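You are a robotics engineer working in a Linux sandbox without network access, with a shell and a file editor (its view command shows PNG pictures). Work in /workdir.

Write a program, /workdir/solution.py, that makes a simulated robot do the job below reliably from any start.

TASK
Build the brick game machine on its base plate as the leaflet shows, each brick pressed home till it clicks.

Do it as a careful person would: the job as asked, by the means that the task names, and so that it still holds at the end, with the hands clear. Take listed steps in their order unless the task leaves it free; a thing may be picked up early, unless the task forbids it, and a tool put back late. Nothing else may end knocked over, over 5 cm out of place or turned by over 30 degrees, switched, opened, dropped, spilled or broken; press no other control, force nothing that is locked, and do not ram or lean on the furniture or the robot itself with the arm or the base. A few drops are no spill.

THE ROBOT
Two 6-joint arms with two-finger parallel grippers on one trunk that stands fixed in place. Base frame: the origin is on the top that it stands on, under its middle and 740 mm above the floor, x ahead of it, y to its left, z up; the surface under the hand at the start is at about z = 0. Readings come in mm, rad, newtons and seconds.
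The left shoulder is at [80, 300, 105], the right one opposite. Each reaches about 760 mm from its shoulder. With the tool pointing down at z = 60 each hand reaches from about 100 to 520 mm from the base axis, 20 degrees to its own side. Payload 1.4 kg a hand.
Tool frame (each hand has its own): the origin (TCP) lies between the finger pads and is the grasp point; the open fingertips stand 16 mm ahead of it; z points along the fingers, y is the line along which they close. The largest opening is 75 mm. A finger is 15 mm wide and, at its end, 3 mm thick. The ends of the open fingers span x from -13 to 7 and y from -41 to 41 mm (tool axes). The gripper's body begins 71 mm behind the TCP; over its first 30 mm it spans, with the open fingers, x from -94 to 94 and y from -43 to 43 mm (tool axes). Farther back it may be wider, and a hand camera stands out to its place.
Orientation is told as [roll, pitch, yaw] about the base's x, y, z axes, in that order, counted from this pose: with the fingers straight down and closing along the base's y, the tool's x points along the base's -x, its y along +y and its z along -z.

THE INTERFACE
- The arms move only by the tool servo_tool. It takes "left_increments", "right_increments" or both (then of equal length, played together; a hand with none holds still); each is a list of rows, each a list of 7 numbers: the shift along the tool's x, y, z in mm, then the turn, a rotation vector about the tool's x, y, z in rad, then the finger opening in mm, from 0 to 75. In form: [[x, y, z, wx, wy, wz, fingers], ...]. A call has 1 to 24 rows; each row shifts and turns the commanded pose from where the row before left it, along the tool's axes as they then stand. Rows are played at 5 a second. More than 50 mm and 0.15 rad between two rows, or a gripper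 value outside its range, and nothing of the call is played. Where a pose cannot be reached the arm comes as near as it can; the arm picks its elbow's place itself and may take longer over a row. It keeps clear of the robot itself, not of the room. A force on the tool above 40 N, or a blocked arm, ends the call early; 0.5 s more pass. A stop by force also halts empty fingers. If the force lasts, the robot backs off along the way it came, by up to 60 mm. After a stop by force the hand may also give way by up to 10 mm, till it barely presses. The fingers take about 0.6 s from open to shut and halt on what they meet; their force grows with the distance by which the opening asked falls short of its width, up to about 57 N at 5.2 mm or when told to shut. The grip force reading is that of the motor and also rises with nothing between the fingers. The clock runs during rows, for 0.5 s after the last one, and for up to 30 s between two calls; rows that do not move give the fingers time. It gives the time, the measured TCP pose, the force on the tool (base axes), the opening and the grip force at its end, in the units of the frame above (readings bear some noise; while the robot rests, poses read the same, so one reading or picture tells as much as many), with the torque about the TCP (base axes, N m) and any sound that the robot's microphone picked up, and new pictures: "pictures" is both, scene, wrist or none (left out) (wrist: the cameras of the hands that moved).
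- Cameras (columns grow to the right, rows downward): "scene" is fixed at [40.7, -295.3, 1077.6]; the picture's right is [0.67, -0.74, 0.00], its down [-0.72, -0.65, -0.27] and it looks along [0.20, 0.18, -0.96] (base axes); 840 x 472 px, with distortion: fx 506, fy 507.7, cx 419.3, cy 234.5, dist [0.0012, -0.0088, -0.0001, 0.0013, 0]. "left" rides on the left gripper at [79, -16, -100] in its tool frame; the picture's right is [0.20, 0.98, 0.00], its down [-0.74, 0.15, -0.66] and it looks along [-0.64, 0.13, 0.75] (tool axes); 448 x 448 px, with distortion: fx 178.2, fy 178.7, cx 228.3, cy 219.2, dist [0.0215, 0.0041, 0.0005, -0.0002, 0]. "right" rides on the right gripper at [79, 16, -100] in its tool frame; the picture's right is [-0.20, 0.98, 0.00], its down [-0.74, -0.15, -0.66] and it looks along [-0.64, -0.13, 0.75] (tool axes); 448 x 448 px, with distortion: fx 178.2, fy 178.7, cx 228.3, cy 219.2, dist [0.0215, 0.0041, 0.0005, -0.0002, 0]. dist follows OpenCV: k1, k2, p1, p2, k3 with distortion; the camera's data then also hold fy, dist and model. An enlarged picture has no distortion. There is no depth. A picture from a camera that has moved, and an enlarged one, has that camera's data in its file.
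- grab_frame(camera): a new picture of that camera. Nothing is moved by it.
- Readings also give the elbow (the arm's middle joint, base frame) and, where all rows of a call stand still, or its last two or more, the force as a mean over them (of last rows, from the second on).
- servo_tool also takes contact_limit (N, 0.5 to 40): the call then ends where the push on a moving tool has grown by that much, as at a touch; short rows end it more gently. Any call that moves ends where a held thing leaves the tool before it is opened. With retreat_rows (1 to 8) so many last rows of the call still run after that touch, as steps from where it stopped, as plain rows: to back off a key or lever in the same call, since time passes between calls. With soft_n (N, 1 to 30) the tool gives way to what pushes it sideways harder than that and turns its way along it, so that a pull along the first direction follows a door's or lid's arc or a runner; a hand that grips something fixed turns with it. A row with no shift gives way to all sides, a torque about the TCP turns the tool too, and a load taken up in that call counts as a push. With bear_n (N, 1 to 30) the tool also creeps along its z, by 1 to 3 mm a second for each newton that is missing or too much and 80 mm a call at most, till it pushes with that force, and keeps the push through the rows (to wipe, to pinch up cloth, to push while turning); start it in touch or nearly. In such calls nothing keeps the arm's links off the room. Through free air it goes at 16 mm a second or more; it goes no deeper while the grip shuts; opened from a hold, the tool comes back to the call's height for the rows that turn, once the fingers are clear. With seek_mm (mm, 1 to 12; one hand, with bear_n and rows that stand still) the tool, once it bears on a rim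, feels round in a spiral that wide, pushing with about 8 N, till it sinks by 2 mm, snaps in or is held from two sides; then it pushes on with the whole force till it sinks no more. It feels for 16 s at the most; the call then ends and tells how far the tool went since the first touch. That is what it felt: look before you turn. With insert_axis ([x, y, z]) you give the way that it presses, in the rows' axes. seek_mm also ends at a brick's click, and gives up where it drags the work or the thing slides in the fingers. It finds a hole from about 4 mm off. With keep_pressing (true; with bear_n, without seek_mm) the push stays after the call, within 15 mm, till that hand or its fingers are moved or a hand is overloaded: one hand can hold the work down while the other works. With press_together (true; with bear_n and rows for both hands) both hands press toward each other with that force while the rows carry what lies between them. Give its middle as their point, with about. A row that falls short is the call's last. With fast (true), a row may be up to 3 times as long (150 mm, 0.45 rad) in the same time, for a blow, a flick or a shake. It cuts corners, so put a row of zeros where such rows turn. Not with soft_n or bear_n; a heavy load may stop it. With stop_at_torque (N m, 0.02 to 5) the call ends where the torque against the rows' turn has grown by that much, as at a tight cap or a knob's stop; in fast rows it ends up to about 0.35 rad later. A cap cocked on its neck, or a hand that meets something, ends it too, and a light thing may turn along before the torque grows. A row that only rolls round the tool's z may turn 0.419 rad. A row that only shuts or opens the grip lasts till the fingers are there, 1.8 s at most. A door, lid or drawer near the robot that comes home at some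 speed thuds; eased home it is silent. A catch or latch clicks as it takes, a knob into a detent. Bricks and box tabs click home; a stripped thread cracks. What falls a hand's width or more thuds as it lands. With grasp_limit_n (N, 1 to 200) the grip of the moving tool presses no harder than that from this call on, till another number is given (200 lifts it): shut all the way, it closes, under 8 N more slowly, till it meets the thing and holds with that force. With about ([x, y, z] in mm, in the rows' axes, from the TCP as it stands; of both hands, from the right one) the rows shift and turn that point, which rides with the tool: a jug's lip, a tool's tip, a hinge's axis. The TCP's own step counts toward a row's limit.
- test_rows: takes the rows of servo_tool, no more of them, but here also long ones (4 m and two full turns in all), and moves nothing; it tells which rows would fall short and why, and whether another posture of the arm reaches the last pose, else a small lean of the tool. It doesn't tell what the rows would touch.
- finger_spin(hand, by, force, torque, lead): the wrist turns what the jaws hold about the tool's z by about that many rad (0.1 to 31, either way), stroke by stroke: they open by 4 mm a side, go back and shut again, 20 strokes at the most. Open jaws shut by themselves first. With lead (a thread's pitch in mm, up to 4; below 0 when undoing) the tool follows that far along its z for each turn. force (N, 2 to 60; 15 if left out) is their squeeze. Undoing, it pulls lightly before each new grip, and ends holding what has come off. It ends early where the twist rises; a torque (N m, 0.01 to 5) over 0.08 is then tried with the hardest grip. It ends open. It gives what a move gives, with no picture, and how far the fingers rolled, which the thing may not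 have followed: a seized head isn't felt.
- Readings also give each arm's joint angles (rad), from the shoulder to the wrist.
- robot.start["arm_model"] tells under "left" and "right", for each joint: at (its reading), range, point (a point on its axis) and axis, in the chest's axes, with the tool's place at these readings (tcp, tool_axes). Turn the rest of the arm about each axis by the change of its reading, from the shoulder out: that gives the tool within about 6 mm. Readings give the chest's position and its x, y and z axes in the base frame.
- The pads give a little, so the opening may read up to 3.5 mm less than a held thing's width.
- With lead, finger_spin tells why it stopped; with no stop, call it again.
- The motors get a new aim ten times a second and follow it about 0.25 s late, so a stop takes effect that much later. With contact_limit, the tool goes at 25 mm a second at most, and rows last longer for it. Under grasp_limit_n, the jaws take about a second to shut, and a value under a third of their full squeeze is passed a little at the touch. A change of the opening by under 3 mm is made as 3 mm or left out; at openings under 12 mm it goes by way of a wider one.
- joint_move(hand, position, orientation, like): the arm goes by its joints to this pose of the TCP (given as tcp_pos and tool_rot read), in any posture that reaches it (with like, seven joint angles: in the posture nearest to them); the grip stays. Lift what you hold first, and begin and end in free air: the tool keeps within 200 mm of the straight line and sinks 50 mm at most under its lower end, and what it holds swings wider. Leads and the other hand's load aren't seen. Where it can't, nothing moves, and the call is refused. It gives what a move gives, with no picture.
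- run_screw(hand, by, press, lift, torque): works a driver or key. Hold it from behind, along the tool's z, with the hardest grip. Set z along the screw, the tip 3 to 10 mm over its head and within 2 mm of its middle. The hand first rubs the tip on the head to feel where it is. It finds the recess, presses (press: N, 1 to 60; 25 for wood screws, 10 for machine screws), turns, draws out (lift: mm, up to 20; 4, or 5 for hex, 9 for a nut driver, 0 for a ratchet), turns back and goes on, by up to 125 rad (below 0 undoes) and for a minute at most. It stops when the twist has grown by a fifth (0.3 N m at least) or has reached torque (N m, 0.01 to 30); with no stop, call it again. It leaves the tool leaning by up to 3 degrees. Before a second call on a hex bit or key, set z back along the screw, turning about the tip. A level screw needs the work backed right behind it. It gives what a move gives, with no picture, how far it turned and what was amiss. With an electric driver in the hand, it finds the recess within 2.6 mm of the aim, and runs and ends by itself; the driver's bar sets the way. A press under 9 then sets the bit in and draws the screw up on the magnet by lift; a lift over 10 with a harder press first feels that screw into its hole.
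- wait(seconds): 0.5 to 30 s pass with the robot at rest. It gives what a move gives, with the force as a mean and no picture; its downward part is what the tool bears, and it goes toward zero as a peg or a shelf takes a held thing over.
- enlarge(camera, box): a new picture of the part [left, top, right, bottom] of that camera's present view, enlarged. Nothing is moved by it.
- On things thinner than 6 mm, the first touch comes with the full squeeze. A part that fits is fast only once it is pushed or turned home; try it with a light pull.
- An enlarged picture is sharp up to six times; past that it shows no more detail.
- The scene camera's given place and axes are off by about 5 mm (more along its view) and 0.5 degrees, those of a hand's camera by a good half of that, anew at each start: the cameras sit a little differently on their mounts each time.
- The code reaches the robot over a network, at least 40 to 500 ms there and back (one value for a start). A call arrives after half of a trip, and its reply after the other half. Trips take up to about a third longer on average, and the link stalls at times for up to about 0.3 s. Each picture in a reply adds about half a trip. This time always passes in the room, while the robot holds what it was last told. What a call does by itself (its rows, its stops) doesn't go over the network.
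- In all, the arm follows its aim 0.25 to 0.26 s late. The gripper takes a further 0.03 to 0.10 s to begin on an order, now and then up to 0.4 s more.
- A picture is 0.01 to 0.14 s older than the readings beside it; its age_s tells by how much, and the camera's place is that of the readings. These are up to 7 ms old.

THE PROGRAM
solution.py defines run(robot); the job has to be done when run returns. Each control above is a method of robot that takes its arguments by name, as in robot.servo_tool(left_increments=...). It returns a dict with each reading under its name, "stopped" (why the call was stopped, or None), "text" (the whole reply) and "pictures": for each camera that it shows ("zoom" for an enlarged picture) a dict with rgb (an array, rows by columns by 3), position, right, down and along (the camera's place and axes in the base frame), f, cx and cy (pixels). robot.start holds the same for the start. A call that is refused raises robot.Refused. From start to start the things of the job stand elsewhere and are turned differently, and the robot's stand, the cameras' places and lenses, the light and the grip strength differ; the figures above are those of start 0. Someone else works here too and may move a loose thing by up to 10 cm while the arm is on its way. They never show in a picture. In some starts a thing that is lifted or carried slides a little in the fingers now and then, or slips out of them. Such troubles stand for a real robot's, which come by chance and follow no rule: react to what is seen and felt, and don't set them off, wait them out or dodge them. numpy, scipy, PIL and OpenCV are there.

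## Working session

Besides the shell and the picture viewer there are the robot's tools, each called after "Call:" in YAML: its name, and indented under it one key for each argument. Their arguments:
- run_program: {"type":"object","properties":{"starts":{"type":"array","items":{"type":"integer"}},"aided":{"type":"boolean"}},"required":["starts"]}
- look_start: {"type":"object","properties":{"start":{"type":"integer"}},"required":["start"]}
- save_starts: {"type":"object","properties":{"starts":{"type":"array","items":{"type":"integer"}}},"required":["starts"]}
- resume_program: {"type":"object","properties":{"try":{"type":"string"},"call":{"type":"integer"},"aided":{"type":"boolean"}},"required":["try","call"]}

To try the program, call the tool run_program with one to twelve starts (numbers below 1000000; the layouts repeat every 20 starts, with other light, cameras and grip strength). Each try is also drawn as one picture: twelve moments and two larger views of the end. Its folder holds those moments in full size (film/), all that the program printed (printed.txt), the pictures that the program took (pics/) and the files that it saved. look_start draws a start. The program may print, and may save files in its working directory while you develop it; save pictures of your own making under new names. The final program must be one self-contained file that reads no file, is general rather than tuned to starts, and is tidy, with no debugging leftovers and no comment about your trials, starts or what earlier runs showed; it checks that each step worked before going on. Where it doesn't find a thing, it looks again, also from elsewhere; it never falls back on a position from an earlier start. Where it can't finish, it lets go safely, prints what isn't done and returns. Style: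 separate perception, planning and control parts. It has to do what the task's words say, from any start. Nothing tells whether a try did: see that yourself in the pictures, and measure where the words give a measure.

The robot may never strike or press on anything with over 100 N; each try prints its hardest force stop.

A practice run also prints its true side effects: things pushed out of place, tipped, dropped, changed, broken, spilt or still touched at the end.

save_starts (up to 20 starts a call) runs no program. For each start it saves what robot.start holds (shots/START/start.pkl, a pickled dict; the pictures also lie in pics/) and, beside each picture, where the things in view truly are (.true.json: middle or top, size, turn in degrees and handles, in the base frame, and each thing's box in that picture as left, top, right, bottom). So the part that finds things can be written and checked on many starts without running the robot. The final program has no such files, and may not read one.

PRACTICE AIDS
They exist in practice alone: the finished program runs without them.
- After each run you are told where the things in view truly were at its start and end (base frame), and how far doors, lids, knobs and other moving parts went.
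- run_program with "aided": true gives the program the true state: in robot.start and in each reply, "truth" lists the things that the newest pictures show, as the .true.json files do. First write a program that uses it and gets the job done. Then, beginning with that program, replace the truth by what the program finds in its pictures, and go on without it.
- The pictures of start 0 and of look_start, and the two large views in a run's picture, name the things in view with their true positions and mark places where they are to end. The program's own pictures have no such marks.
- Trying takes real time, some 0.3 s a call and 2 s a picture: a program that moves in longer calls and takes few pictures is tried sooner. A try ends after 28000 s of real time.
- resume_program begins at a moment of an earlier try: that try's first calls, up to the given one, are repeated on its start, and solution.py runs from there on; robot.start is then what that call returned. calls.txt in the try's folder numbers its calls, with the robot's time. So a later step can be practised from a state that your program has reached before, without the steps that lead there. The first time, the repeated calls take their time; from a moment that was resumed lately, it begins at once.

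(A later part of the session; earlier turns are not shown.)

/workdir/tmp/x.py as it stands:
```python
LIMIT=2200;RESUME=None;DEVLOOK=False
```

Call:
run_program:
  starts: [220,222,223,224,225,226,230,231,233,234,236,237]

```text
start 220: the program ran to its end; ended at 2201 s after 1449 calls; force stops 0; side effects: cabinet is still touched; picture: runs/031_start220/film.png
truly, at the start (base frame, mm): grey base plate middle [312.0, -235.0, 14.0], turned -80.0 degrees; purple two-by-four brick middle [379.0, 136.0, 21.0], turned 146.0 degrees; purple two-by-four brick middle [501.0, 166.0, 21.0], turned -173.0 degrees; black two-by-two brick middle [336.0, -119.0, 21.0], turned 75.0 degrees; purple two-by-four brick middle [506.0, 18.0, 21.0], turned 79.0 degrees; purple one-by-two brick middle [89.0, -455.0, 12.0], turned 110.0 degrees; purple two-by-four brick middle [486.0, -87.0, 21.0], turned -148.0 degrees; purple two-by-four brick middle [216.0, 164.0, 17.0], turned -91.0 degrees; purple one-by-four brick middle [229.0, -538.0, 21.0], turned 55.0 degrees; teal two-by-four sloped brick middle [368.0, -458.0, 21.0], turned 128.0 degrees; black two-by-four building plate middle [387.0, -106.0, 14.0], turned -88.0 degrees; red round brick middle [211.0, 17.0, 8.0], turned 88.0 degrees; white one-by-two building plate middle [156.0, -57.0, 5.0], turned -43.0 degrees; teal two-by-four brick middle [371.0, -546.0, 21.0], turned -122.0 degrees; purple one-by-four brick middle [261.0, -129.0, 21.0], turned 0.0 degrees; yellow two-by-four brick middle [474.0, -476.0, 21.0], turned 86.0 degrees
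truly, at the end (base frame, mm): grey base plate middle [317.0, -230.0, 14.0], turned -81.0 degrees; purple two-by-four brick middle [333.0, -227.0, 46.0], turned 99.0 degrees; purple two-by-four brick middle [319.0, -245.0, 66.0], turned 9.0 degrees; purple two-by-four brick middle [314.0, -214.0, 66.0], turned -171.0 degrees; purple one-by-two brick middle [297.0, -208.0, 46.0], turned 9.0 degrees; purple two-by-four brick middle [301.0, -232.0, 27.0], turned -81.0 degrees; purple two-by-four brick middle [333.0, -227.0, 27.0], turned -81.0 degrees; purple one-by-four brick middle [229.0, -538.0, 21.0], turned 55.0 degrees; teal two-by-four sloped brick middle [317.0, -230.0, 85.0], turned -171.0 degrees; black two-by-four building plate middle [285.0, -234.0, 78.0], turned -81.0 degrees; red round brick middle [274.0, -212.0, 91.0], turned -159.0 degrees; white one-by-two building plate middle [280.0, -251.0, 85.0], turned -81.0 degrees; teal two-by-four brick middle [333.0, -223.0, 113.0], turned -81.0 degrees; purple one-by-four brick middle [341.0, -226.0, 85.0], turned -81.0 degrees; yellow two-by-four brick middle [474.0, -476.0, 21.0], turned 86.0 degrees; purple two-by-four building plate middle [314.0, 1.0, 14.0], turned 77.0 degrees
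2201 LIMIT
built 13 t 2201 cpu 354

start 222: the program ran to its end; ended at 1653 s after 1335 calls; force stops 0; side effects: none; picture: runs/031_start222/film.png
truly, at the start (base frame, mm): grey base plate middle [340.0, -116.0, 14.0], turned -88.0 degrees; purple two-by-four brick middle [438.0, 128.0, 21.0], turned 87.0 degrees; purple two-by-four brick middle [443.0, 301.0, 18.0], turned 143.0 degrees; black two-by-two brick middle [330.0, -11.0, 21.0], turned 81.0 degrees; purple two-by-four brick middle [264.0, 306.0, 12.0], turned -3.0 degrees; purple one-by-two brick middle [303.0, -430.0, 21.0], turned -151.0 degrees; purple one-by-two brick middle [173.0, -194.0, 12.0], turned 88.0 degrees; purple two-by-four brick middle [457.0, -51.0, 21.0], turned -81.0 degrees; purple two-by-four brick middle [334.0, 63.0, 21.0], turned -70.0 degrees; purple one-by-four brick middle [177.0, -380.0, 12.0], turned -40.0 degrees; teal two-by-four sloped brick middle [457.0, -388.0, 21.0], turned 108.0 degrees; black two-by-four building plate middle [396.0, -223.0, 14.0], turned -54.0 degrees; red round brick middle [100.0, 133.0, 12.0], turned -161.0 degrees; white one-by-two building plate middle [270.0, -219.0, 14.0], turned 167.0 degrees; teal two-by-four brick middle [340.0, -363.0, 21.0], turned 89.0 degrees; purple one-by-four brick middle [262.0, 21.0, 21.0], turned -29.0 degrees
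truly, at the end (base frame, mm): grey base plate middle [346.0, -108.0, 14.0], turned -85.0 degrees; purple two-by-four brick middle [362.0, -106.0, 46.0], turned 95.0 degrees; purple two-by-four brick middle [344.0, -92.0, 66.0], turned 5.0 degrees; purple two-by-four brick middle [347.0, -124.0, 66.0], turned -175.0 degrees; purple two-by-four brick middle [362.0, -106.0, 27.0], turned -85.0 degrees; purple two-by-four brick middle [330.0, -109.0, 27.0], turned -85.0 degrees; purple one-by-four brick middle [370.0, -106.0, 123.0], turned -85.0 degrees; teal two-by-four sloped brick middle [346.0, -108.0, 85.0], turned -175.0 degrees; black two-by-four building plate middle [314.0, -111.0, 78.0], turned -85.0 degrees; red round brick middle [304.0, -88.0, 91.0], turned -156.0 degrees; white one-by-two building plate middle [307.0, -127.0, 85.0], turned 95.0 degrees; teal two-by-four brick middle [362.0, -106.0, 104.0], turned -85.0 degrees; purple one-by-four brick middle [370.0, -106.0, 85.0], turned -85.0 degrees; yellow two-by-four brick middle [346.0, -108.0, 123.0], turned -85.0 degrees; purple two-by-four building plate middle [362.0, -106.0, 136.0], turned 95.0 degrees; beige project board middle [375.0, -115.0, 5.0], turned -90.0 degrees
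built 17 t 1653 cpu 238

start 223: the program ran to its end; ended at 2206 s after 1421 calls; force stops 0; side effects: none; picture: runs/031_start223/film.png
truly, at the start (base frame, mm): grey base plate middle [350.0, -5.0, 14.0], turned -88.0 degrees; purple two-by-four brick middle [339.0, 236.0, 21.0], turned 172.0 degrees; purple two-by-four brick middle [227.0, 385.0, 17.0], turned 90.0 degrees; black two-by-two brick middle [289.0, 382.0, 21.0], turned 41.0 degrees; purple two-by-four brick middle [408.0, 120.0, 21.0], turned -87.0 degrees; purple one-by-two brick middle [263.0, -259.0, 21.0], turned -163.0 degrees; purple one-by-two brick middle [191.0, 2.0, 12.0], turned -19.0 degrees; purple two-by-four brick middle [462.0, 34.0, 21.0], turned -89.0 degrees; purple two-by-four brick middle [536.0, 321.0, 21.0], turned -127.0 degrees; purple one-by-four brick middle [252.0, -371.0, 21.0], turned -110.0 degrees; teal two-by-four sloped brick middle [478.0, -283.0, 21.0], turned 144.0 degrees; black two-by-four building plate middle [399.0, -180.0, 14.0], turned 173.0 degrees; red round brick middle [268.0, 81.0, 21.0], turned 113.0 degrees; white one-by-two building plate middle [228.0, 269.0, 11.0], turned 159.0 degrees; teal two-by-four brick middle [396.0, -124.0, 21.0], turned 173.0 degrees; purple one-by-four brick middle [188.0, 148.0, 12.0], turned -109.0 degrees
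truly, at the end (base frame, mm): grey base plate middle [246.0, -4.0, 14.0], turned -50.0 degrees; purple two-by-four brick middle [234.0, -14.0, 27.0], turned 130.0 degrees; purple two-by-four brick middle [257.0, -16.0, 66.0], turned 40.0 degrees; black two-by-two brick middle [234.0, -14.0, 46.0], turned 130.0 degrees; purple two-by-four brick middle [258.0, 6.0, 46.0], turned -50.0 degrees; purple one-by-two brick middle [250.0, -33.0, 46.0], turned 41.0 degrees; purple one-by-two brick middle [219.0, 4.0, 46.0], turned 40.0 degrees; purple two-by-four brick middle [258.0, 6.0, 27.0], turned -50.0 degrees; purple two-by-four brick middle [236.0, 8.0, 66.0], turned -140.0 degrees; purple one-by-four brick middle [265.0, 12.0, 85.0], turned -50.0 degrees; teal two-by-four sloped brick middle [246.0, -4.0, 85.0], turned -140.0 degrees; black two-by-four building plate middle [222.0, -25.0, 78.0], turned 130.0 degrees; red round brick middle [200.0, -12.0, 91.0], turned 84.0 degrees; white one-by-two building plate middle [226.0, -42.0, 85.0], turned 130.0 degrees; teal two-by-four brick middle [259.0, 6.0, 104.0], turned -50.0 degrees; purple one-by-four brick middle [273.0, 53.0, 20.0], turned -47.0 degrees
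1850 The purple 1x4 brick is not in its place
2205 LIMIT
built 15 t 2205 cpu 279

start 224: the program ran to its end; ended at 838 s after 554 calls; force stops 0; side effects: none; picture: runs/031_start224/film.png
truly, at the start (base frame, mm): grey base plate middle [381.0, -220.0, 14.0], turned -79.0 degrees; purple two-by-four brick middle [344.0, 196.0, 17.0], turned -180.0 degrees; purple two-by-four brick middle [508.0, 108.0, 21.0], turned -21.0 degrees; black two-by-two brick middle [340.0, 131.0, 21.0], turned 77.0 degrees; purple two-by-four brick middle [457.0, 201.0, 18.0], turned 73.0 degrees; purple one-by-two brick middle [94.0, -429.0, 12.0], turned 9.0 degrees; purple two-by-four brick middle [489.0, -247.0, 21.0], turned -84.0 degrees; purple two-by-four brick middle [363.0, -84.0, 21.0], turned 48.0 degrees; purple one-by-four brick middle [151.0, -543.0, 12.0], turned 91.0 degrees; teal two-by-four sloped brick middle [418.0, -545.0, 21.0], turned -175.0 degrees; black two-by-four building plate middle [383.0, -462.0, 14.0], turned 125.0 degrees; red round brick middle [113.0, -54.0, 12.0], turned 41.0 degrees; white one-by-two building plate middle [154.0, -9.0, 5.0], turned -173.0 degrees; teal two-by-four brick middle [359.0, -343.0, 21.0], turned 89.0 degrees; purple one-by-four brick middle [270.0, -56.0, 21.0], turned -108.0 degrees; yellow two-by-four brick middle [347.0, -557.0, 21.0], turned -9.0 degrees
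truly, at the end (base frame, mm): grey base plate middle [387.0, -219.0, 14.0], turned -80.0 degrees; purple two-by-four brick middle [344.0, 196.0, 17.0], turned -180.0 degrees; purple two-by-four brick middle [402.0, -216.0, 46.0], turned -80.0 degrees; black two-by-two brick middle [371.0, -222.0, 46.0], turned 10.0 degrees; purple two-by-four brick middle [457.0, 201.0, 18.0], turned 73.0 degrees; purple one-by-two brick middle [367.0, -199.0, 46.0], turned -170.0 degrees; purple one-by-two brick middle [135.0, -310.0, 12.0], turned 59.0 degrees; purple two-by-four brick middle [371.0, -222.0, 27.0], turned 100.0 degrees; purple one-by-four brick middle [151.0, -543.0, 12.0], turned 91.0 degrees; teal two-by-four sloped brick middle [418.0, -545.0, 21.0], turned -175.0 degrees; black two-by-four building plate middle [383.0, -462.0, 14.0], turned 125.0 degrees; red round brick middle [113.0, -54.0, 12.0], turned 41.0 degrees; white one-by-two building plate middle [154.0, -9.0, 5.0], turned -173.0 degrees; teal two-by-four brick middle [359.0, -343.0, 21.0], turned 89.0 degrees; purple one-by-four brick middle [270.0, -56.0, 21.0], turned -108.0 degrees; yellow two-by-four brick middle [347.0, -557.0, 21.0], turned -9.0 degrees
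834 Giving up: too many tries have failed
built 5 t 838 cpu 266

start 225: the program ran to its end; ended at 2202 s after 1563 calls; force stops 0; side effects: none; picture: runs/031_start225/film.png
truly, at the start (base frame, mm): grey base plate middle [318.0, 129.0, 14.0], turned -75.0 degrees; purple two-by-four brick middle [338.0, 477.0, 21.0], turned -67.0 degrees; purple two-by-four brick middle [346.0, 247.0, 21.0], turned -149.0 degrees; black two-by-two brick middle [490.0, 382.0, 16.0], turned 90.0 degrees; purple two-by-four brick middle [335.0, 378.0, 21.0], turned 37.0 degrees; purple one-by-two brick middle [90.0, -126.0, 12.0], turned -175.0 degrees; purple one-by-two brick middle [98.0, -48.0, 12.0], turned -1.0 degrees; purple two-by-four brick middle [454.0, 214.0, 21.0], turned -125.0 degrees; purple two-by-four brick middle [239.0, 484.0, 21.0], turned 179.0 degrees; purple one-by-four brick middle [241.0, -182.0, 21.0], turned -68.0 degrees; teal two-by-four sloped brick middle [343.0, -267.0, 21.0], turned -124.0 degrees; black two-by-four building plate middle [336.0, -65.0, 14.0], turned -88.0 degrees; red round brick middle [140.0, 156.0, 12.0], turned -12.0 degrees; teal two-by-four brick middle [312.0, -177.0, 21.0], turned -119.0 degrees; purple one-by-four brick middle [187.0, 130.0, 21.0], turned -105.0 degrees; yellow two-by-four brick middle [401.0, -161.0, 21.0], turned 159.0 degrees
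truly, at the end (base frame, mm): grey base plate middle [316.0, -313.0, 14.0], turned -52.0 degrees; purple two-by-four brick middle [319.0, -291.0, 66.0], turned -142.0 degrees; purple two-by-four brick middle [341.0, -294.0, 27.0], turned -52.0 degrees; black two-by-two brick middle [316.0, -313.0, 47.0], turned 128.0 degrees; purple two-by-four brick middle [316.0, -313.0, 27.0], turned -52.0 degrees; purple one-by-two brick middle [301.0, -294.0, 47.0], turned 38.0 degrees; purple two-by-four brick middle [339.0, -316.0, 66.0], turned -142.0 degrees; purple two-by-four brick middle [341.0, -294.0, 46.0], turned 128.0 degrees; purple one-by-four brick middle [349.0, -288.0, 125.0], turned -52.0 degrees; teal two-by-four sloped brick middle [329.0, -303.0, 85.0], turned -142.0 degrees; black two-by-four building plate middle [303.0, -323.0, 79.0], turned -52.0 degrees; red round brick middle [282.0, -309.0, 92.0], turned -41.0 degrees; white one-by-two building plate middle [307.0, -341.0, 85.0], turned 128.0 degrees; teal two-by-four brick middle [342.0, -294.0, 104.0], turned -52.0 degrees; purple one-by-four brick middle [348.0, -289.0, 85.0], turned -52.0 degrees; yellow two-by-four brick middle [329.0, -304.0, 123.0], turned -52.0 degrees
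2202 LIMIT
built 16 t 2202 cpu 246

start 226: the program ran to its end; ended at 2138 s after 1529 calls; force stops 1, the hardest at 59 N; side effects: none; picture: runs/031_start226/film.png
truly, at the start (base frame, mm): grey base plate middle [271.0, -157.0, 14.0], turned -178.0 degrees; purple two-by-four brick middle [481.0, 171.0, 19.0], turned -112.0 degrees; purple two-by-four brick middle [341.0, 217.0, 21.0], turned -137.0 degrees; black two-by-two brick middle [292.0, -36.0, 21.0], turned -127.0 degrees; purple two-by-four brick middle [392.0, 293.0, 17.0], turned 1.0 degrees; purple one-by-two brick middle [137.0, -86.0, 12.0], turned -26.0 degrees; purple two-by-four brick middle [403.0, -129.0, 21.0], turned 18.0 degrees; purple two-by-four brick middle [272.0, 98.0, 21.0], turned 92.0 degrees; purple one-by-four brick middle [177.0, -417.0, 21.0], turned 120.0 degrees; teal two-by-four sloped brick middle [286.0, -373.0, 21.0], turned 27.0 degrees; black two-by-four building plate middle [345.0, -301.0, 14.0], turned -169.0 degrees; red round brick middle [161.0, -235.0, 8.0], turned -92.0 degrees; white one-by-two building plate middle [196.0, 225.0, 14.0], turned 168.0 degrees; teal two-by-four brick middle [271.0, -271.0, 21.0], turned 93.0 degrees; purple one-by-four brick middle [81.0, 146.0, 12.0], turned -159.0 degrees; yellow two-by-four brick middle [370.0, -373.0, 21.0], turned 47.0 degrees
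truly, at the end (base frame, mm): grey base plate middle [270.0, -160.0, 14.0], turned -178.0 degrees; purple two-by-four brick middle [271.0, -176.0, 66.0], turned -178.0 degrees; purple two-by-four brick middle [286.0, -159.0, 46.0], turned 92.0 degrees; purple two-by-four brick middle [270.0, -144.0, 66.0], turned -178.0 degrees; purple one-by-two brick middle [253.0, -136.0, 46.0], turned 2.0 degrees; purple two-by-four brick middle [254.0, -160.0, 27.0], turned 92.0 degrees; purple two-by-four brick middle [286.0, -159.0, 27.0], turned 92.0 degrees; purple one-by-four brick middle [294.0, -159.0, 85.0], turned -88.0 degrees; teal two-by-four sloped brick middle [270.0, -160.0, 85.0], turned -178.0 degrees; black two-by-four building plate middle [238.0, -161.0, 78.0], turned -88.0 degrees; red round brick middle [230.0, -137.0, 91.0], turned -108.0 degrees; white one-by-two building plate middle [231.0, -177.0, 85.0], turned 92.0 degrees; teal two-by-four brick middle [286.0, -159.0, 104.0], turned -88.0 degrees; purple one-by-four brick middle [294.0, -159.0, 123.0], turned 92.0 degrees; yellow two-by-four brick middle [270.0, -160.0, 123.0], turned 92.0 degrees; purple two-by-four building plate middle [286.0, -159.0, 136.0], turned -88.0 degrees
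built 17 t 2138 cpu 440

start 230: the program ran to its end; ended at 2200 s after 1493 calls; force stops 0; side effects: none; picture: runs/031_start230/film.png
truly, at the start (base frame, mm): grey base plate middle [349.0, -151.0, 14.0], turned -106.0 degrees; purple two-by-four brick middle [539.0, 191.0, 18.0], turned -43.0 degrees; purple two-by-four brick middle [314.0, 91.0, 21.0], turned 52.0 degrees; black two-by-two brick middle [269.0, 275.0, 21.0], turned -37.0 degrees; purple two-by-four brick middle [503.0, 275.0, 21.0], turned -19.0 degrees; purple one-by-two brick middle [215.0, -193.0, 18.0], turned 144.0 degrees; purple two-by-four brick middle [446.0, -5.0, 21.0], turned -127.0 degrees; purple two-by-four brick middle [407.0, 293.0, 19.0], turned 96.0 degrees; purple one-by-four brick middle [211.0, -354.0, 18.0], turned -162.0 degrees; teal two-by-four sloped brick middle [312.0, -401.0, 21.0], turned -177.0 degrees; black two-by-four building plate middle [443.0, -359.0, 14.0], turned -84.0 degrees; red round brick middle [197.0, 86.0, 12.0], turned 88.0 degrees; white one-by-two building plate middle [102.0, 147.0, 5.0], turned -172.0 degrees; teal two-by-four brick middle [365.0, -52.0, 21.0], turned -165.0 degrees; purple one-by-four brick middle [145.0, 44.0, 12.0], turned 134.0 degrees; yellow two-by-four brick middle [375.0, -398.0, 21.0], turned 96.0 degrees
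truly, at the end (base frame, mm): grey base plate middle [354.0, -148.0, 14.0], turned -108.0 degrees; purple two-by-four brick middle [350.0, -163.0, 66.0], turned -18.0 degrees; purple two-by-four brick middle [339.0, -143.0, 27.0], turned 72.0 degrees; black two-by-two brick middle [339.0, -143.0, 46.0], turned -108.0 degrees; purple two-by-four brick middle [370.0, -153.0, 46.0], turned -108.0 degrees; purple one-by-two brick middle [346.0, -120.0, 46.0], turned 162.0 degrees; purple one-by-two brick middle [332.0, -166.0, 46.0], turned -18.0 degrees; purple two-by-four brick middle [370.0, -153.0, 27.0], turned -108.0 degrees; purple two-by-four brick middle [359.0, -132.0, 66.0], turned -18.0 degrees; purple one-by-four brick middle [377.0, -155.0, 123.0], turned -108.0 degrees; teal two-by-four sloped brick middle [354.0, -148.0, 85.0], turned 162.0 degrees; black two-by-four building plate middle [324.0, -138.0, 78.0], turned -108.0 degrees; red round brick middle [324.0, -113.0, 91.0], turned 164.0 degrees; white one-by-two building plate middle [311.0, -151.0, 85.0], turned 72.0 degrees; teal two-by-four brick middle [370.0, -153.0, 104.0], turned -108.0 degrees; purple one-by-four brick middle [377.0, -155.0, 85.0], turned 72.0 degrees
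2200 LIMIT
built 16 t 2200 cpu 302

start 231: the program ran to its end; ended at 2201 s after 1690 calls; force stops 1, the hardest at 70 N; side effects: cabinet is still touched; picture: runs/031_start231/film.png
truly, at the start (base frame, mm): grey base plate middle [330.0, -62.0, 14.0], turned 86.0 degrees; purple two-by-four brick middle [445.0, 290.0, 20.0], turned -124.0 degrees; purple two-by-four brick middle [371.0, 275.0, 21.0], turned 90.0 degrees; black two-by-two brick middle [399.0, 34.0, 21.0], turned -59.0 degrees; purple two-by-four brick middle [520.0, 167.0, 21.0], turned 84.0 degrees; purple one-by-two brick middle [288.0, -460.0, 21.0], turned 150.0 degrees; purple one-by-two brick middle [199.0, -23.0, 8.0], turned -92.0 degrees; purple two-by-four brick middle [481.0, 71.0, 21.0], turned -3.0 degrees; purple two-by-four brick middle [427.0, 190.0, 21.0], turned -37.0 degrees; purple one-by-four brick middle [96.0, -459.0, 12.0], turned 2.0 degrees; teal two-by-four sloped brick middle [313.0, -387.0, 21.0], turned -174.0 degrees; black two-by-four building plate middle [335.0, -201.0, 14.0], turned 65.0 degrees; red round brick middle [187.0, -228.0, 12.0], turned -60.0 degrees; white one-by-two building plate middle [218.0, 132.0, 12.0], turned 170.0 degrees; teal two-by-four brick middle [488.0, -348.0, 21.0], turned 131.0 degrees; purple one-by-four brick middle [230.0, 214.0, 21.0], turned 118.0 degrees
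truly, at the end (base frame, mm): grey base plate middle [274.0, -86.0, 14.0], turned 114.0 degrees; purple two-by-four brick middle [260.0, -93.0, 27.0], turned 114.0 degrees; purple two-by-four brick middle [289.0, -80.0, 27.0], turned 114.0 degrees; purple two-by-four brick middle [281.0, -101.0, 66.0], turned 24.0 degrees; purple two-by-four brick middle [268.0, -72.0, 66.0], turned 24.0 degrees; purple two-by-four brick middle [289.0, -80.0, 46.0], turned -66.0 degrees; purple one-by-four brick middle [296.0, -76.0, 85.0], turned 114.0 degrees; teal two-by-four sloped brick middle [275.0, -86.0, 85.0], turned -156.0 degrees; black two-by-four building plate middle [245.0, -99.0, 78.0], turned 114.0 degrees; red round brick middle [228.0, -80.0, 91.0], turned 48.0 degrees; white one-by-two building plate middle [244.0, -117.0, 85.0], turned -66.0 degrees; teal two-by-four brick middle [289.0, -80.0, 104.0], turned -66.0 degrees; purple one-by-four brick middle [297.0, -76.0, 123.0], turned 114.0 degrees; yellow two-by-four brick middle [275.0, -86.0, 123.0], turned -66.0 degrees; purple two-by-four building plate middle [156.0, 60.0, 8.0], turned 2.0 degrees; beige project board middle [377.0, -114.0, 5.0], turned -90.0 degrees
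2201 LIMIT
built 16 t 2201 cpu 277

start 233: the program ran to its end; ended at 1995 s after 1694 calls; force stops 0; side effects: none; picture: runs/031_start233/film.png
truly, at the start (base frame, mm): grey base plate middle [399.0, 40.0, 14.0], turned -32.0 degrees; purple two-by-four brick middle [330.0, 429.0, 21.0], turned -58.0 degrees; purple two-by-four brick middle [394.0, 280.0, 21.0], turned 76.0 degrees; black two-by-two brick middle [325.0, 324.0, 21.0], turned -135.0 degrees; purple two-by-four brick middle [247.0, 432.0, 21.0], turned -155.0 degrees; purple one-by-two brick middle [215.0, -273.0, 17.0], turned -33.0 degrees; purple one-by-two brick middle [205.0, -91.0, 8.0], turned 59.0 degrees; purple two-by-four brick middle [485.0, 227.0, 21.0], turned -4.0 degrees; purple two-by-four brick middle [489.0, 410.0, 21.0], turned -135.0 degrees; purple one-by-four brick middle [235.0, -338.0, 21.0], turned 79.0 degrees; teal two-by-four sloped brick middle [320.0, -214.0, 21.0], turned 0.0 degrees; black two-by-four building plate middle [432.0, -225.0, 14.0], turned 180.0 degrees; red round brick middle [309.0, 197.0, 21.0], turned 166.0 degrees; white one-by-two building plate middle [200.0, 160.0, 5.0], turned 30.0 degrees; teal two-by-four brick middle [321.0, -116.0, 21.0], turned 93.0 degrees; purple one-by-four brick middle [279.0, 153.0, 21.0], turned -22.0 degrees
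truly, at the end (base frame, mm): grey base plate middle [429.0, 59.0, 14.0], turned -22.0 degrees; purple two-by-four brick middle [414.0, 65.0, 27.0], turned -112.0 degrees; purple two-by-four brick middle [444.0, 53.0, 46.0], turned 68.0 degrees; black two-by-two brick middle [414.0, 65.0, 46.0], turned -112.0 degrees; purple two-by-four brick middle [444.0, 53.0, 27.0], turned 68.0 degrees; purple one-by-two brick middle [406.0, 42.0, 46.0], turned -22.0 degrees; purple two-by-four brick middle [423.0, 44.0, 66.0], turned 158.0 degrees; purple two-by-four brick middle [435.0, 74.0, 66.0], turned 158.0 degrees; purple one-by-four brick middle [452.0, 50.0, 123.0], turned -112.0 degrees; teal two-by-four sloped brick middle [429.0, 59.0, 85.0], turned 158.0 degrees; black two-by-four building plate middle [400.0, 71.0, 78.0], turned -112.0 degrees; red round brick middle [401.0, 96.0, 91.0], turned -148.0 degrees; white one-by-two building plate middle [386.0, 59.0, 85.0], turned 68.0 degrees; teal two-by-four brick middle [444.0, 53.0, 104.0], turned 68.0 degrees; purple one-by-four brick middle [452.0, 50.0, 85.0], turned 68.0 degrees; yellow two-by-four brick middle [430.0, 59.0, 123.0], turned -112.0 degrees
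built 17 t 1995 cpu 313

start 234: the program ran to its end; ended at 2202 s after 1320 calls; force stops 0; side effects: none; picture: runs/031_start234/film.png
truly, at the start (base frame, mm): grey base plate middle [382.0, -222.0, 14.0], turned -18.0 degrees; purple two-by-four brick middle [320.0, 88.0, 21.0], turned 54.0 degrees; purple two-by-four brick middle [382.0, -112.0, 21.0], turned 82.0 degrees; black two-by-two brick middle [395.0, 35.0, 21.0], turned -146.0 degrees; purple two-by-four brick middle [473.0, 82.0, 21.0], turned 143.0 degrees; purple one-by-two brick middle [192.0, -554.0, 12.0], turned 143.0 degrees; purple two-by-four brick middle [484.0, -18.0, 21.0], turned 118.0 degrees; purple two-by-four brick middle [326.0, -7.0, 21.0], turned 93.0 degrees; purple one-by-four brick middle [99.0, -515.0, 12.0], turned -52.0 degrees; teal two-by-four sloped brick middle [447.0, -551.0, 21.0], turned 9.0 degrees; black two-by-four building plate middle [479.0, -465.0, 14.0], turned 163.0 degrees; teal two-by-four brick middle [395.0, -313.0, 21.0], turned 3.0 degrees; purple one-by-four brick middle [205.0, -24.0, 8.0], turned 84.0 degrees; yellow two-by-four brick middle [360.0, -476.0, 21.0], turned -103.0 degrees; purple two-by-four building plate middle [371.0, 179.0, 13.0], turned -137.0 degrees; beige project board middle [382.0, -225.0, 5.0], turned -89.0 degrees
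truly, at the end (base frame, mm): grey base plate middle [376.0, -223.0, 14.0], turned -26.0 degrees; purple two-by-four brick middle [390.0, -230.0, 46.0], turned 64.0 degrees; purple two-by-four brick middle [390.0, -230.0, 27.0], turned 64.0 degrees; black two-by-two brick middle [362.0, -216.0, 46.0], turned 154.0 degrees; purple two-by-four brick middle [369.0, -237.0, 66.0], turned 154.0 degrees; purple one-by-two brick middle [372.0, -194.0, 46.0], turned 154.0 degrees; purple one-by-two brick middle [351.0, -237.0, 46.0], turned 154.0 degrees; purple two-by-four brick middle [383.0, -208.0, 66.0], turned 154.0 degrees; purple two-by-four brick middle [362.0, -216.0, 27.0], turned 64.0 degrees; purple one-by-four brick middle [398.0, -233.0, 85.0], turned 64.0 degrees; teal two-by-four sloped brick middle [376.0, -223.0, 85.0], turned 154.0 degrees; black two-by-four building plate middle [347.0, -209.0, 79.0], turned 64.0 degrees; red round brick middle [258.0, -155.0, 21.0], turned -152.0 degrees; white one-by-two building plate middle [150.0, -291.0, 5.0], turned 11.0 degrees; teal two-by-four brick middle [369.0, -397.0, 21.0], turned 3.0 degrees; purple one-by-four brick middle [205.0, -24.0, 8.0], turned 84.0 degrees
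2201 LIMIT
built 11 t 2201 cpu 357

start 236: the program ran to its end; ended at 2208 s after 1435 calls; force stops 1, the hardest at 40 N; side effects: none; picture: runs/031_start236/film.png
truly, at the start (base frame, mm): grey base plate middle [265.0, -69.0, 14.0], turned -111.0 degrees; purple two-by-four brick middle [398.0, 352.0, 17.0], turned 9.0 degrees; purple two-by-four brick middle [277.0, 342.0, 19.0], turned 125.0 degrees; black two-by-two brick middle [274.0, -167.0, 21.0], turned -117.0 degrees; purple two-by-four brick middle [465.0, 215.0, 21.0], turned -3.0 degrees; purple one-by-two brick middle [211.0, -308.0, 21.0], turned -97.0 degrees; purple one-by-two brick middle [161.0, -268.0, 17.0], turned 149.0 degrees; purple two-by-four brick middle [409.0, 101.0, 21.0], turned 129.0 degrees; purple two-by-four brick middle [272.0, 154.0, 21.0], turned 92.0 degrees; purple one-by-four brick middle [154.0, -437.0, 8.0], turned 78.0 degrees; teal two-by-four sloped brick middle [434.0, -305.0, 21.0], turned 84.0 degrees; black two-by-four building plate middle [286.0, -331.0, 14.0], turned 91.0 degrees; red round brick middle [147.0, 53.0, 8.0], turned 88.0 degrees; white one-by-two building plate middle [165.0, -5.0, 11.0], turned 132.0 degrees; teal two-by-four brick middle [371.0, -404.0, 21.0], turned -123.0 degrees; purple one-by-four brick middle [131.0, 103.0, 12.0], turned 3.0 degrees
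truly, at the end (base frame, mm): grey base plate middle [261.0, -67.0, 14.0], turned -113.0 degrees; purple two-by-four brick middle [255.0, -82.0, 66.0], turned 157.0 degrees; purple two-by-four brick middle [276.0, -73.0, 27.0], turned 67.0 degrees; purple two-by-four brick middle [268.0, -53.0, 66.0], turned -23.0 degrees; purple one-by-two brick middle [237.0, -83.0, 46.0], turned 157.0 degrees; purple two-by-four brick middle [276.0, -73.0, 46.0], turned 67.0 degrees; purple two-by-four brick middle [246.0, -61.0, 27.0], turned 67.0 degrees; purple one-by-four brick middle [154.0, -437.0, 8.0], turned 78.0 degrees; teal two-by-four sloped brick middle [261.0, -67.0, 85.0], turned 157.0 degrees; black two-by-four building plate middle [232.0, -55.0, 78.0], turned 67.0 degrees; red round brick middle [234.0, -30.0, 91.0], turned -127.0 degrees; white one-by-two building plate middle [218.0, -67.0, 85.0], turned 67.0 degrees; teal two-by-four brick middle [276.0, -74.0, 104.0], turned -113.0 degrees; yellow two-by-four brick middle [261.0, -67.0, 123.0], turned -113.0 degrees; purple two-by-four building plate middle [188.0, 345.0, 12.0], turned -102.0 degrees; beige project board middle [325.0, -65.0, 5.0], turned -90.0 degrees
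2208 LIMIT
built 15 t 2208 cpu 656

start 237: the program ran to its end; ended at 2201 s after 1633 calls; force stops 0; side effects: none; picture: runs/031_start237/film.png
truly, at the start (base frame, mm): grey base plate middle [371.0, -239.0, 14.0], turned 160.0 degrees; purple two-by-four brick middle [338.0, 85.0, 21.0], turned -150.0 degrees; purple two-by-four brick middle [451.0, 192.0, 19.0], turned -65.0 degrees; black two-by-two brick middle [314.0, -114.0, 21.0], turned -57.0 degrees; purple two-by-four brick middle [516.0, 83.0, 21.0], turned 101.0 degrees; purple one-by-two brick middle [309.0, -589.0, 21.0], turned 92.0 degrees; purple one-by-two brick middle [277.0, -394.0, 21.0], turned -106.0 degrees; purple two-by-four brick middle [498.0, -55.0, 21.0], turned 77.0 degrees; purple two-by-four brick middle [260.0, 212.0, 17.0], turned -45.0 degrees; purple one-by-four brick middle [119.0, -494.0, 12.0], turned 75.0 degrees; teal two-by-four sloped brick middle [459.0, -472.0, 21.0], turned 173.0 degrees; black two-by-four building plate middle [336.0, -373.0, 14.0], turned 73.0 degrees; red round brick middle [209.0, 122.0, 8.0], turned 90.0 degrees; white one-by-two building plate middle [191.0, -91.0, 5.0], turned 87.0 degrees; teal two-by-four brick middle [404.0, -59.0, 21.0], turned -3.0 degrees; purple one-by-four brick middle [209.0, 34.0, 18.0], turned 138.0 degrees
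truly, at the end (base frame, mm): grey base plate middle [376.0, -242.0, 14.0], turned 160.0 degrees; purple two-by-four brick middle [361.0, -237.0, 27.0], turned -110.0 degrees; purple two-by-four brick middle [382.0, -227.0, 66.0], turned 160.0 degrees; purple two-by-four brick middle [391.0, -247.0, 46.0], turned 70.0 degrees; purple one-by-two brick middle [353.0, -259.0, 46.0], turned 160.0 degrees; purple two-by-four brick middle [391.0, -247.0, 27.0], turned 70.0 degrees; purple two-by-four brick middle [371.0, -257.0, 66.0], turned 160.0 degrees; purple one-by-four brick middle [399.0, -250.0, 85.0], turned 70.0 degrees; teal two-by-four sloped brick middle [376.0, -242.0, 85.0], turned 160.0 degrees; black two-by-four building plate middle [346.0, -231.0, 78.0], turned 70.0 degrees; red round brick middle [347.0, -206.0, 91.0], turned 37.0 degrees; white one-by-two building plate middle [333.0, -243.0, 85.0], turned 70.0 degrees; teal two-by-four brick middle [391.0, -247.0, 104.0], turned 70.0 degrees; purple one-by-four brick middle [209.0, 34.0, 17.0], turned 138.0 degrees; yellow two-by-four brick middle [388.0, -541.0, 21.0], turned -140.0 degrees; purple two-by-four building plate middle [355.0, 189.0, 13.0], turned -23.0 degrees
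2201 LIMIT
built 14 t 2201 cpu 402
```

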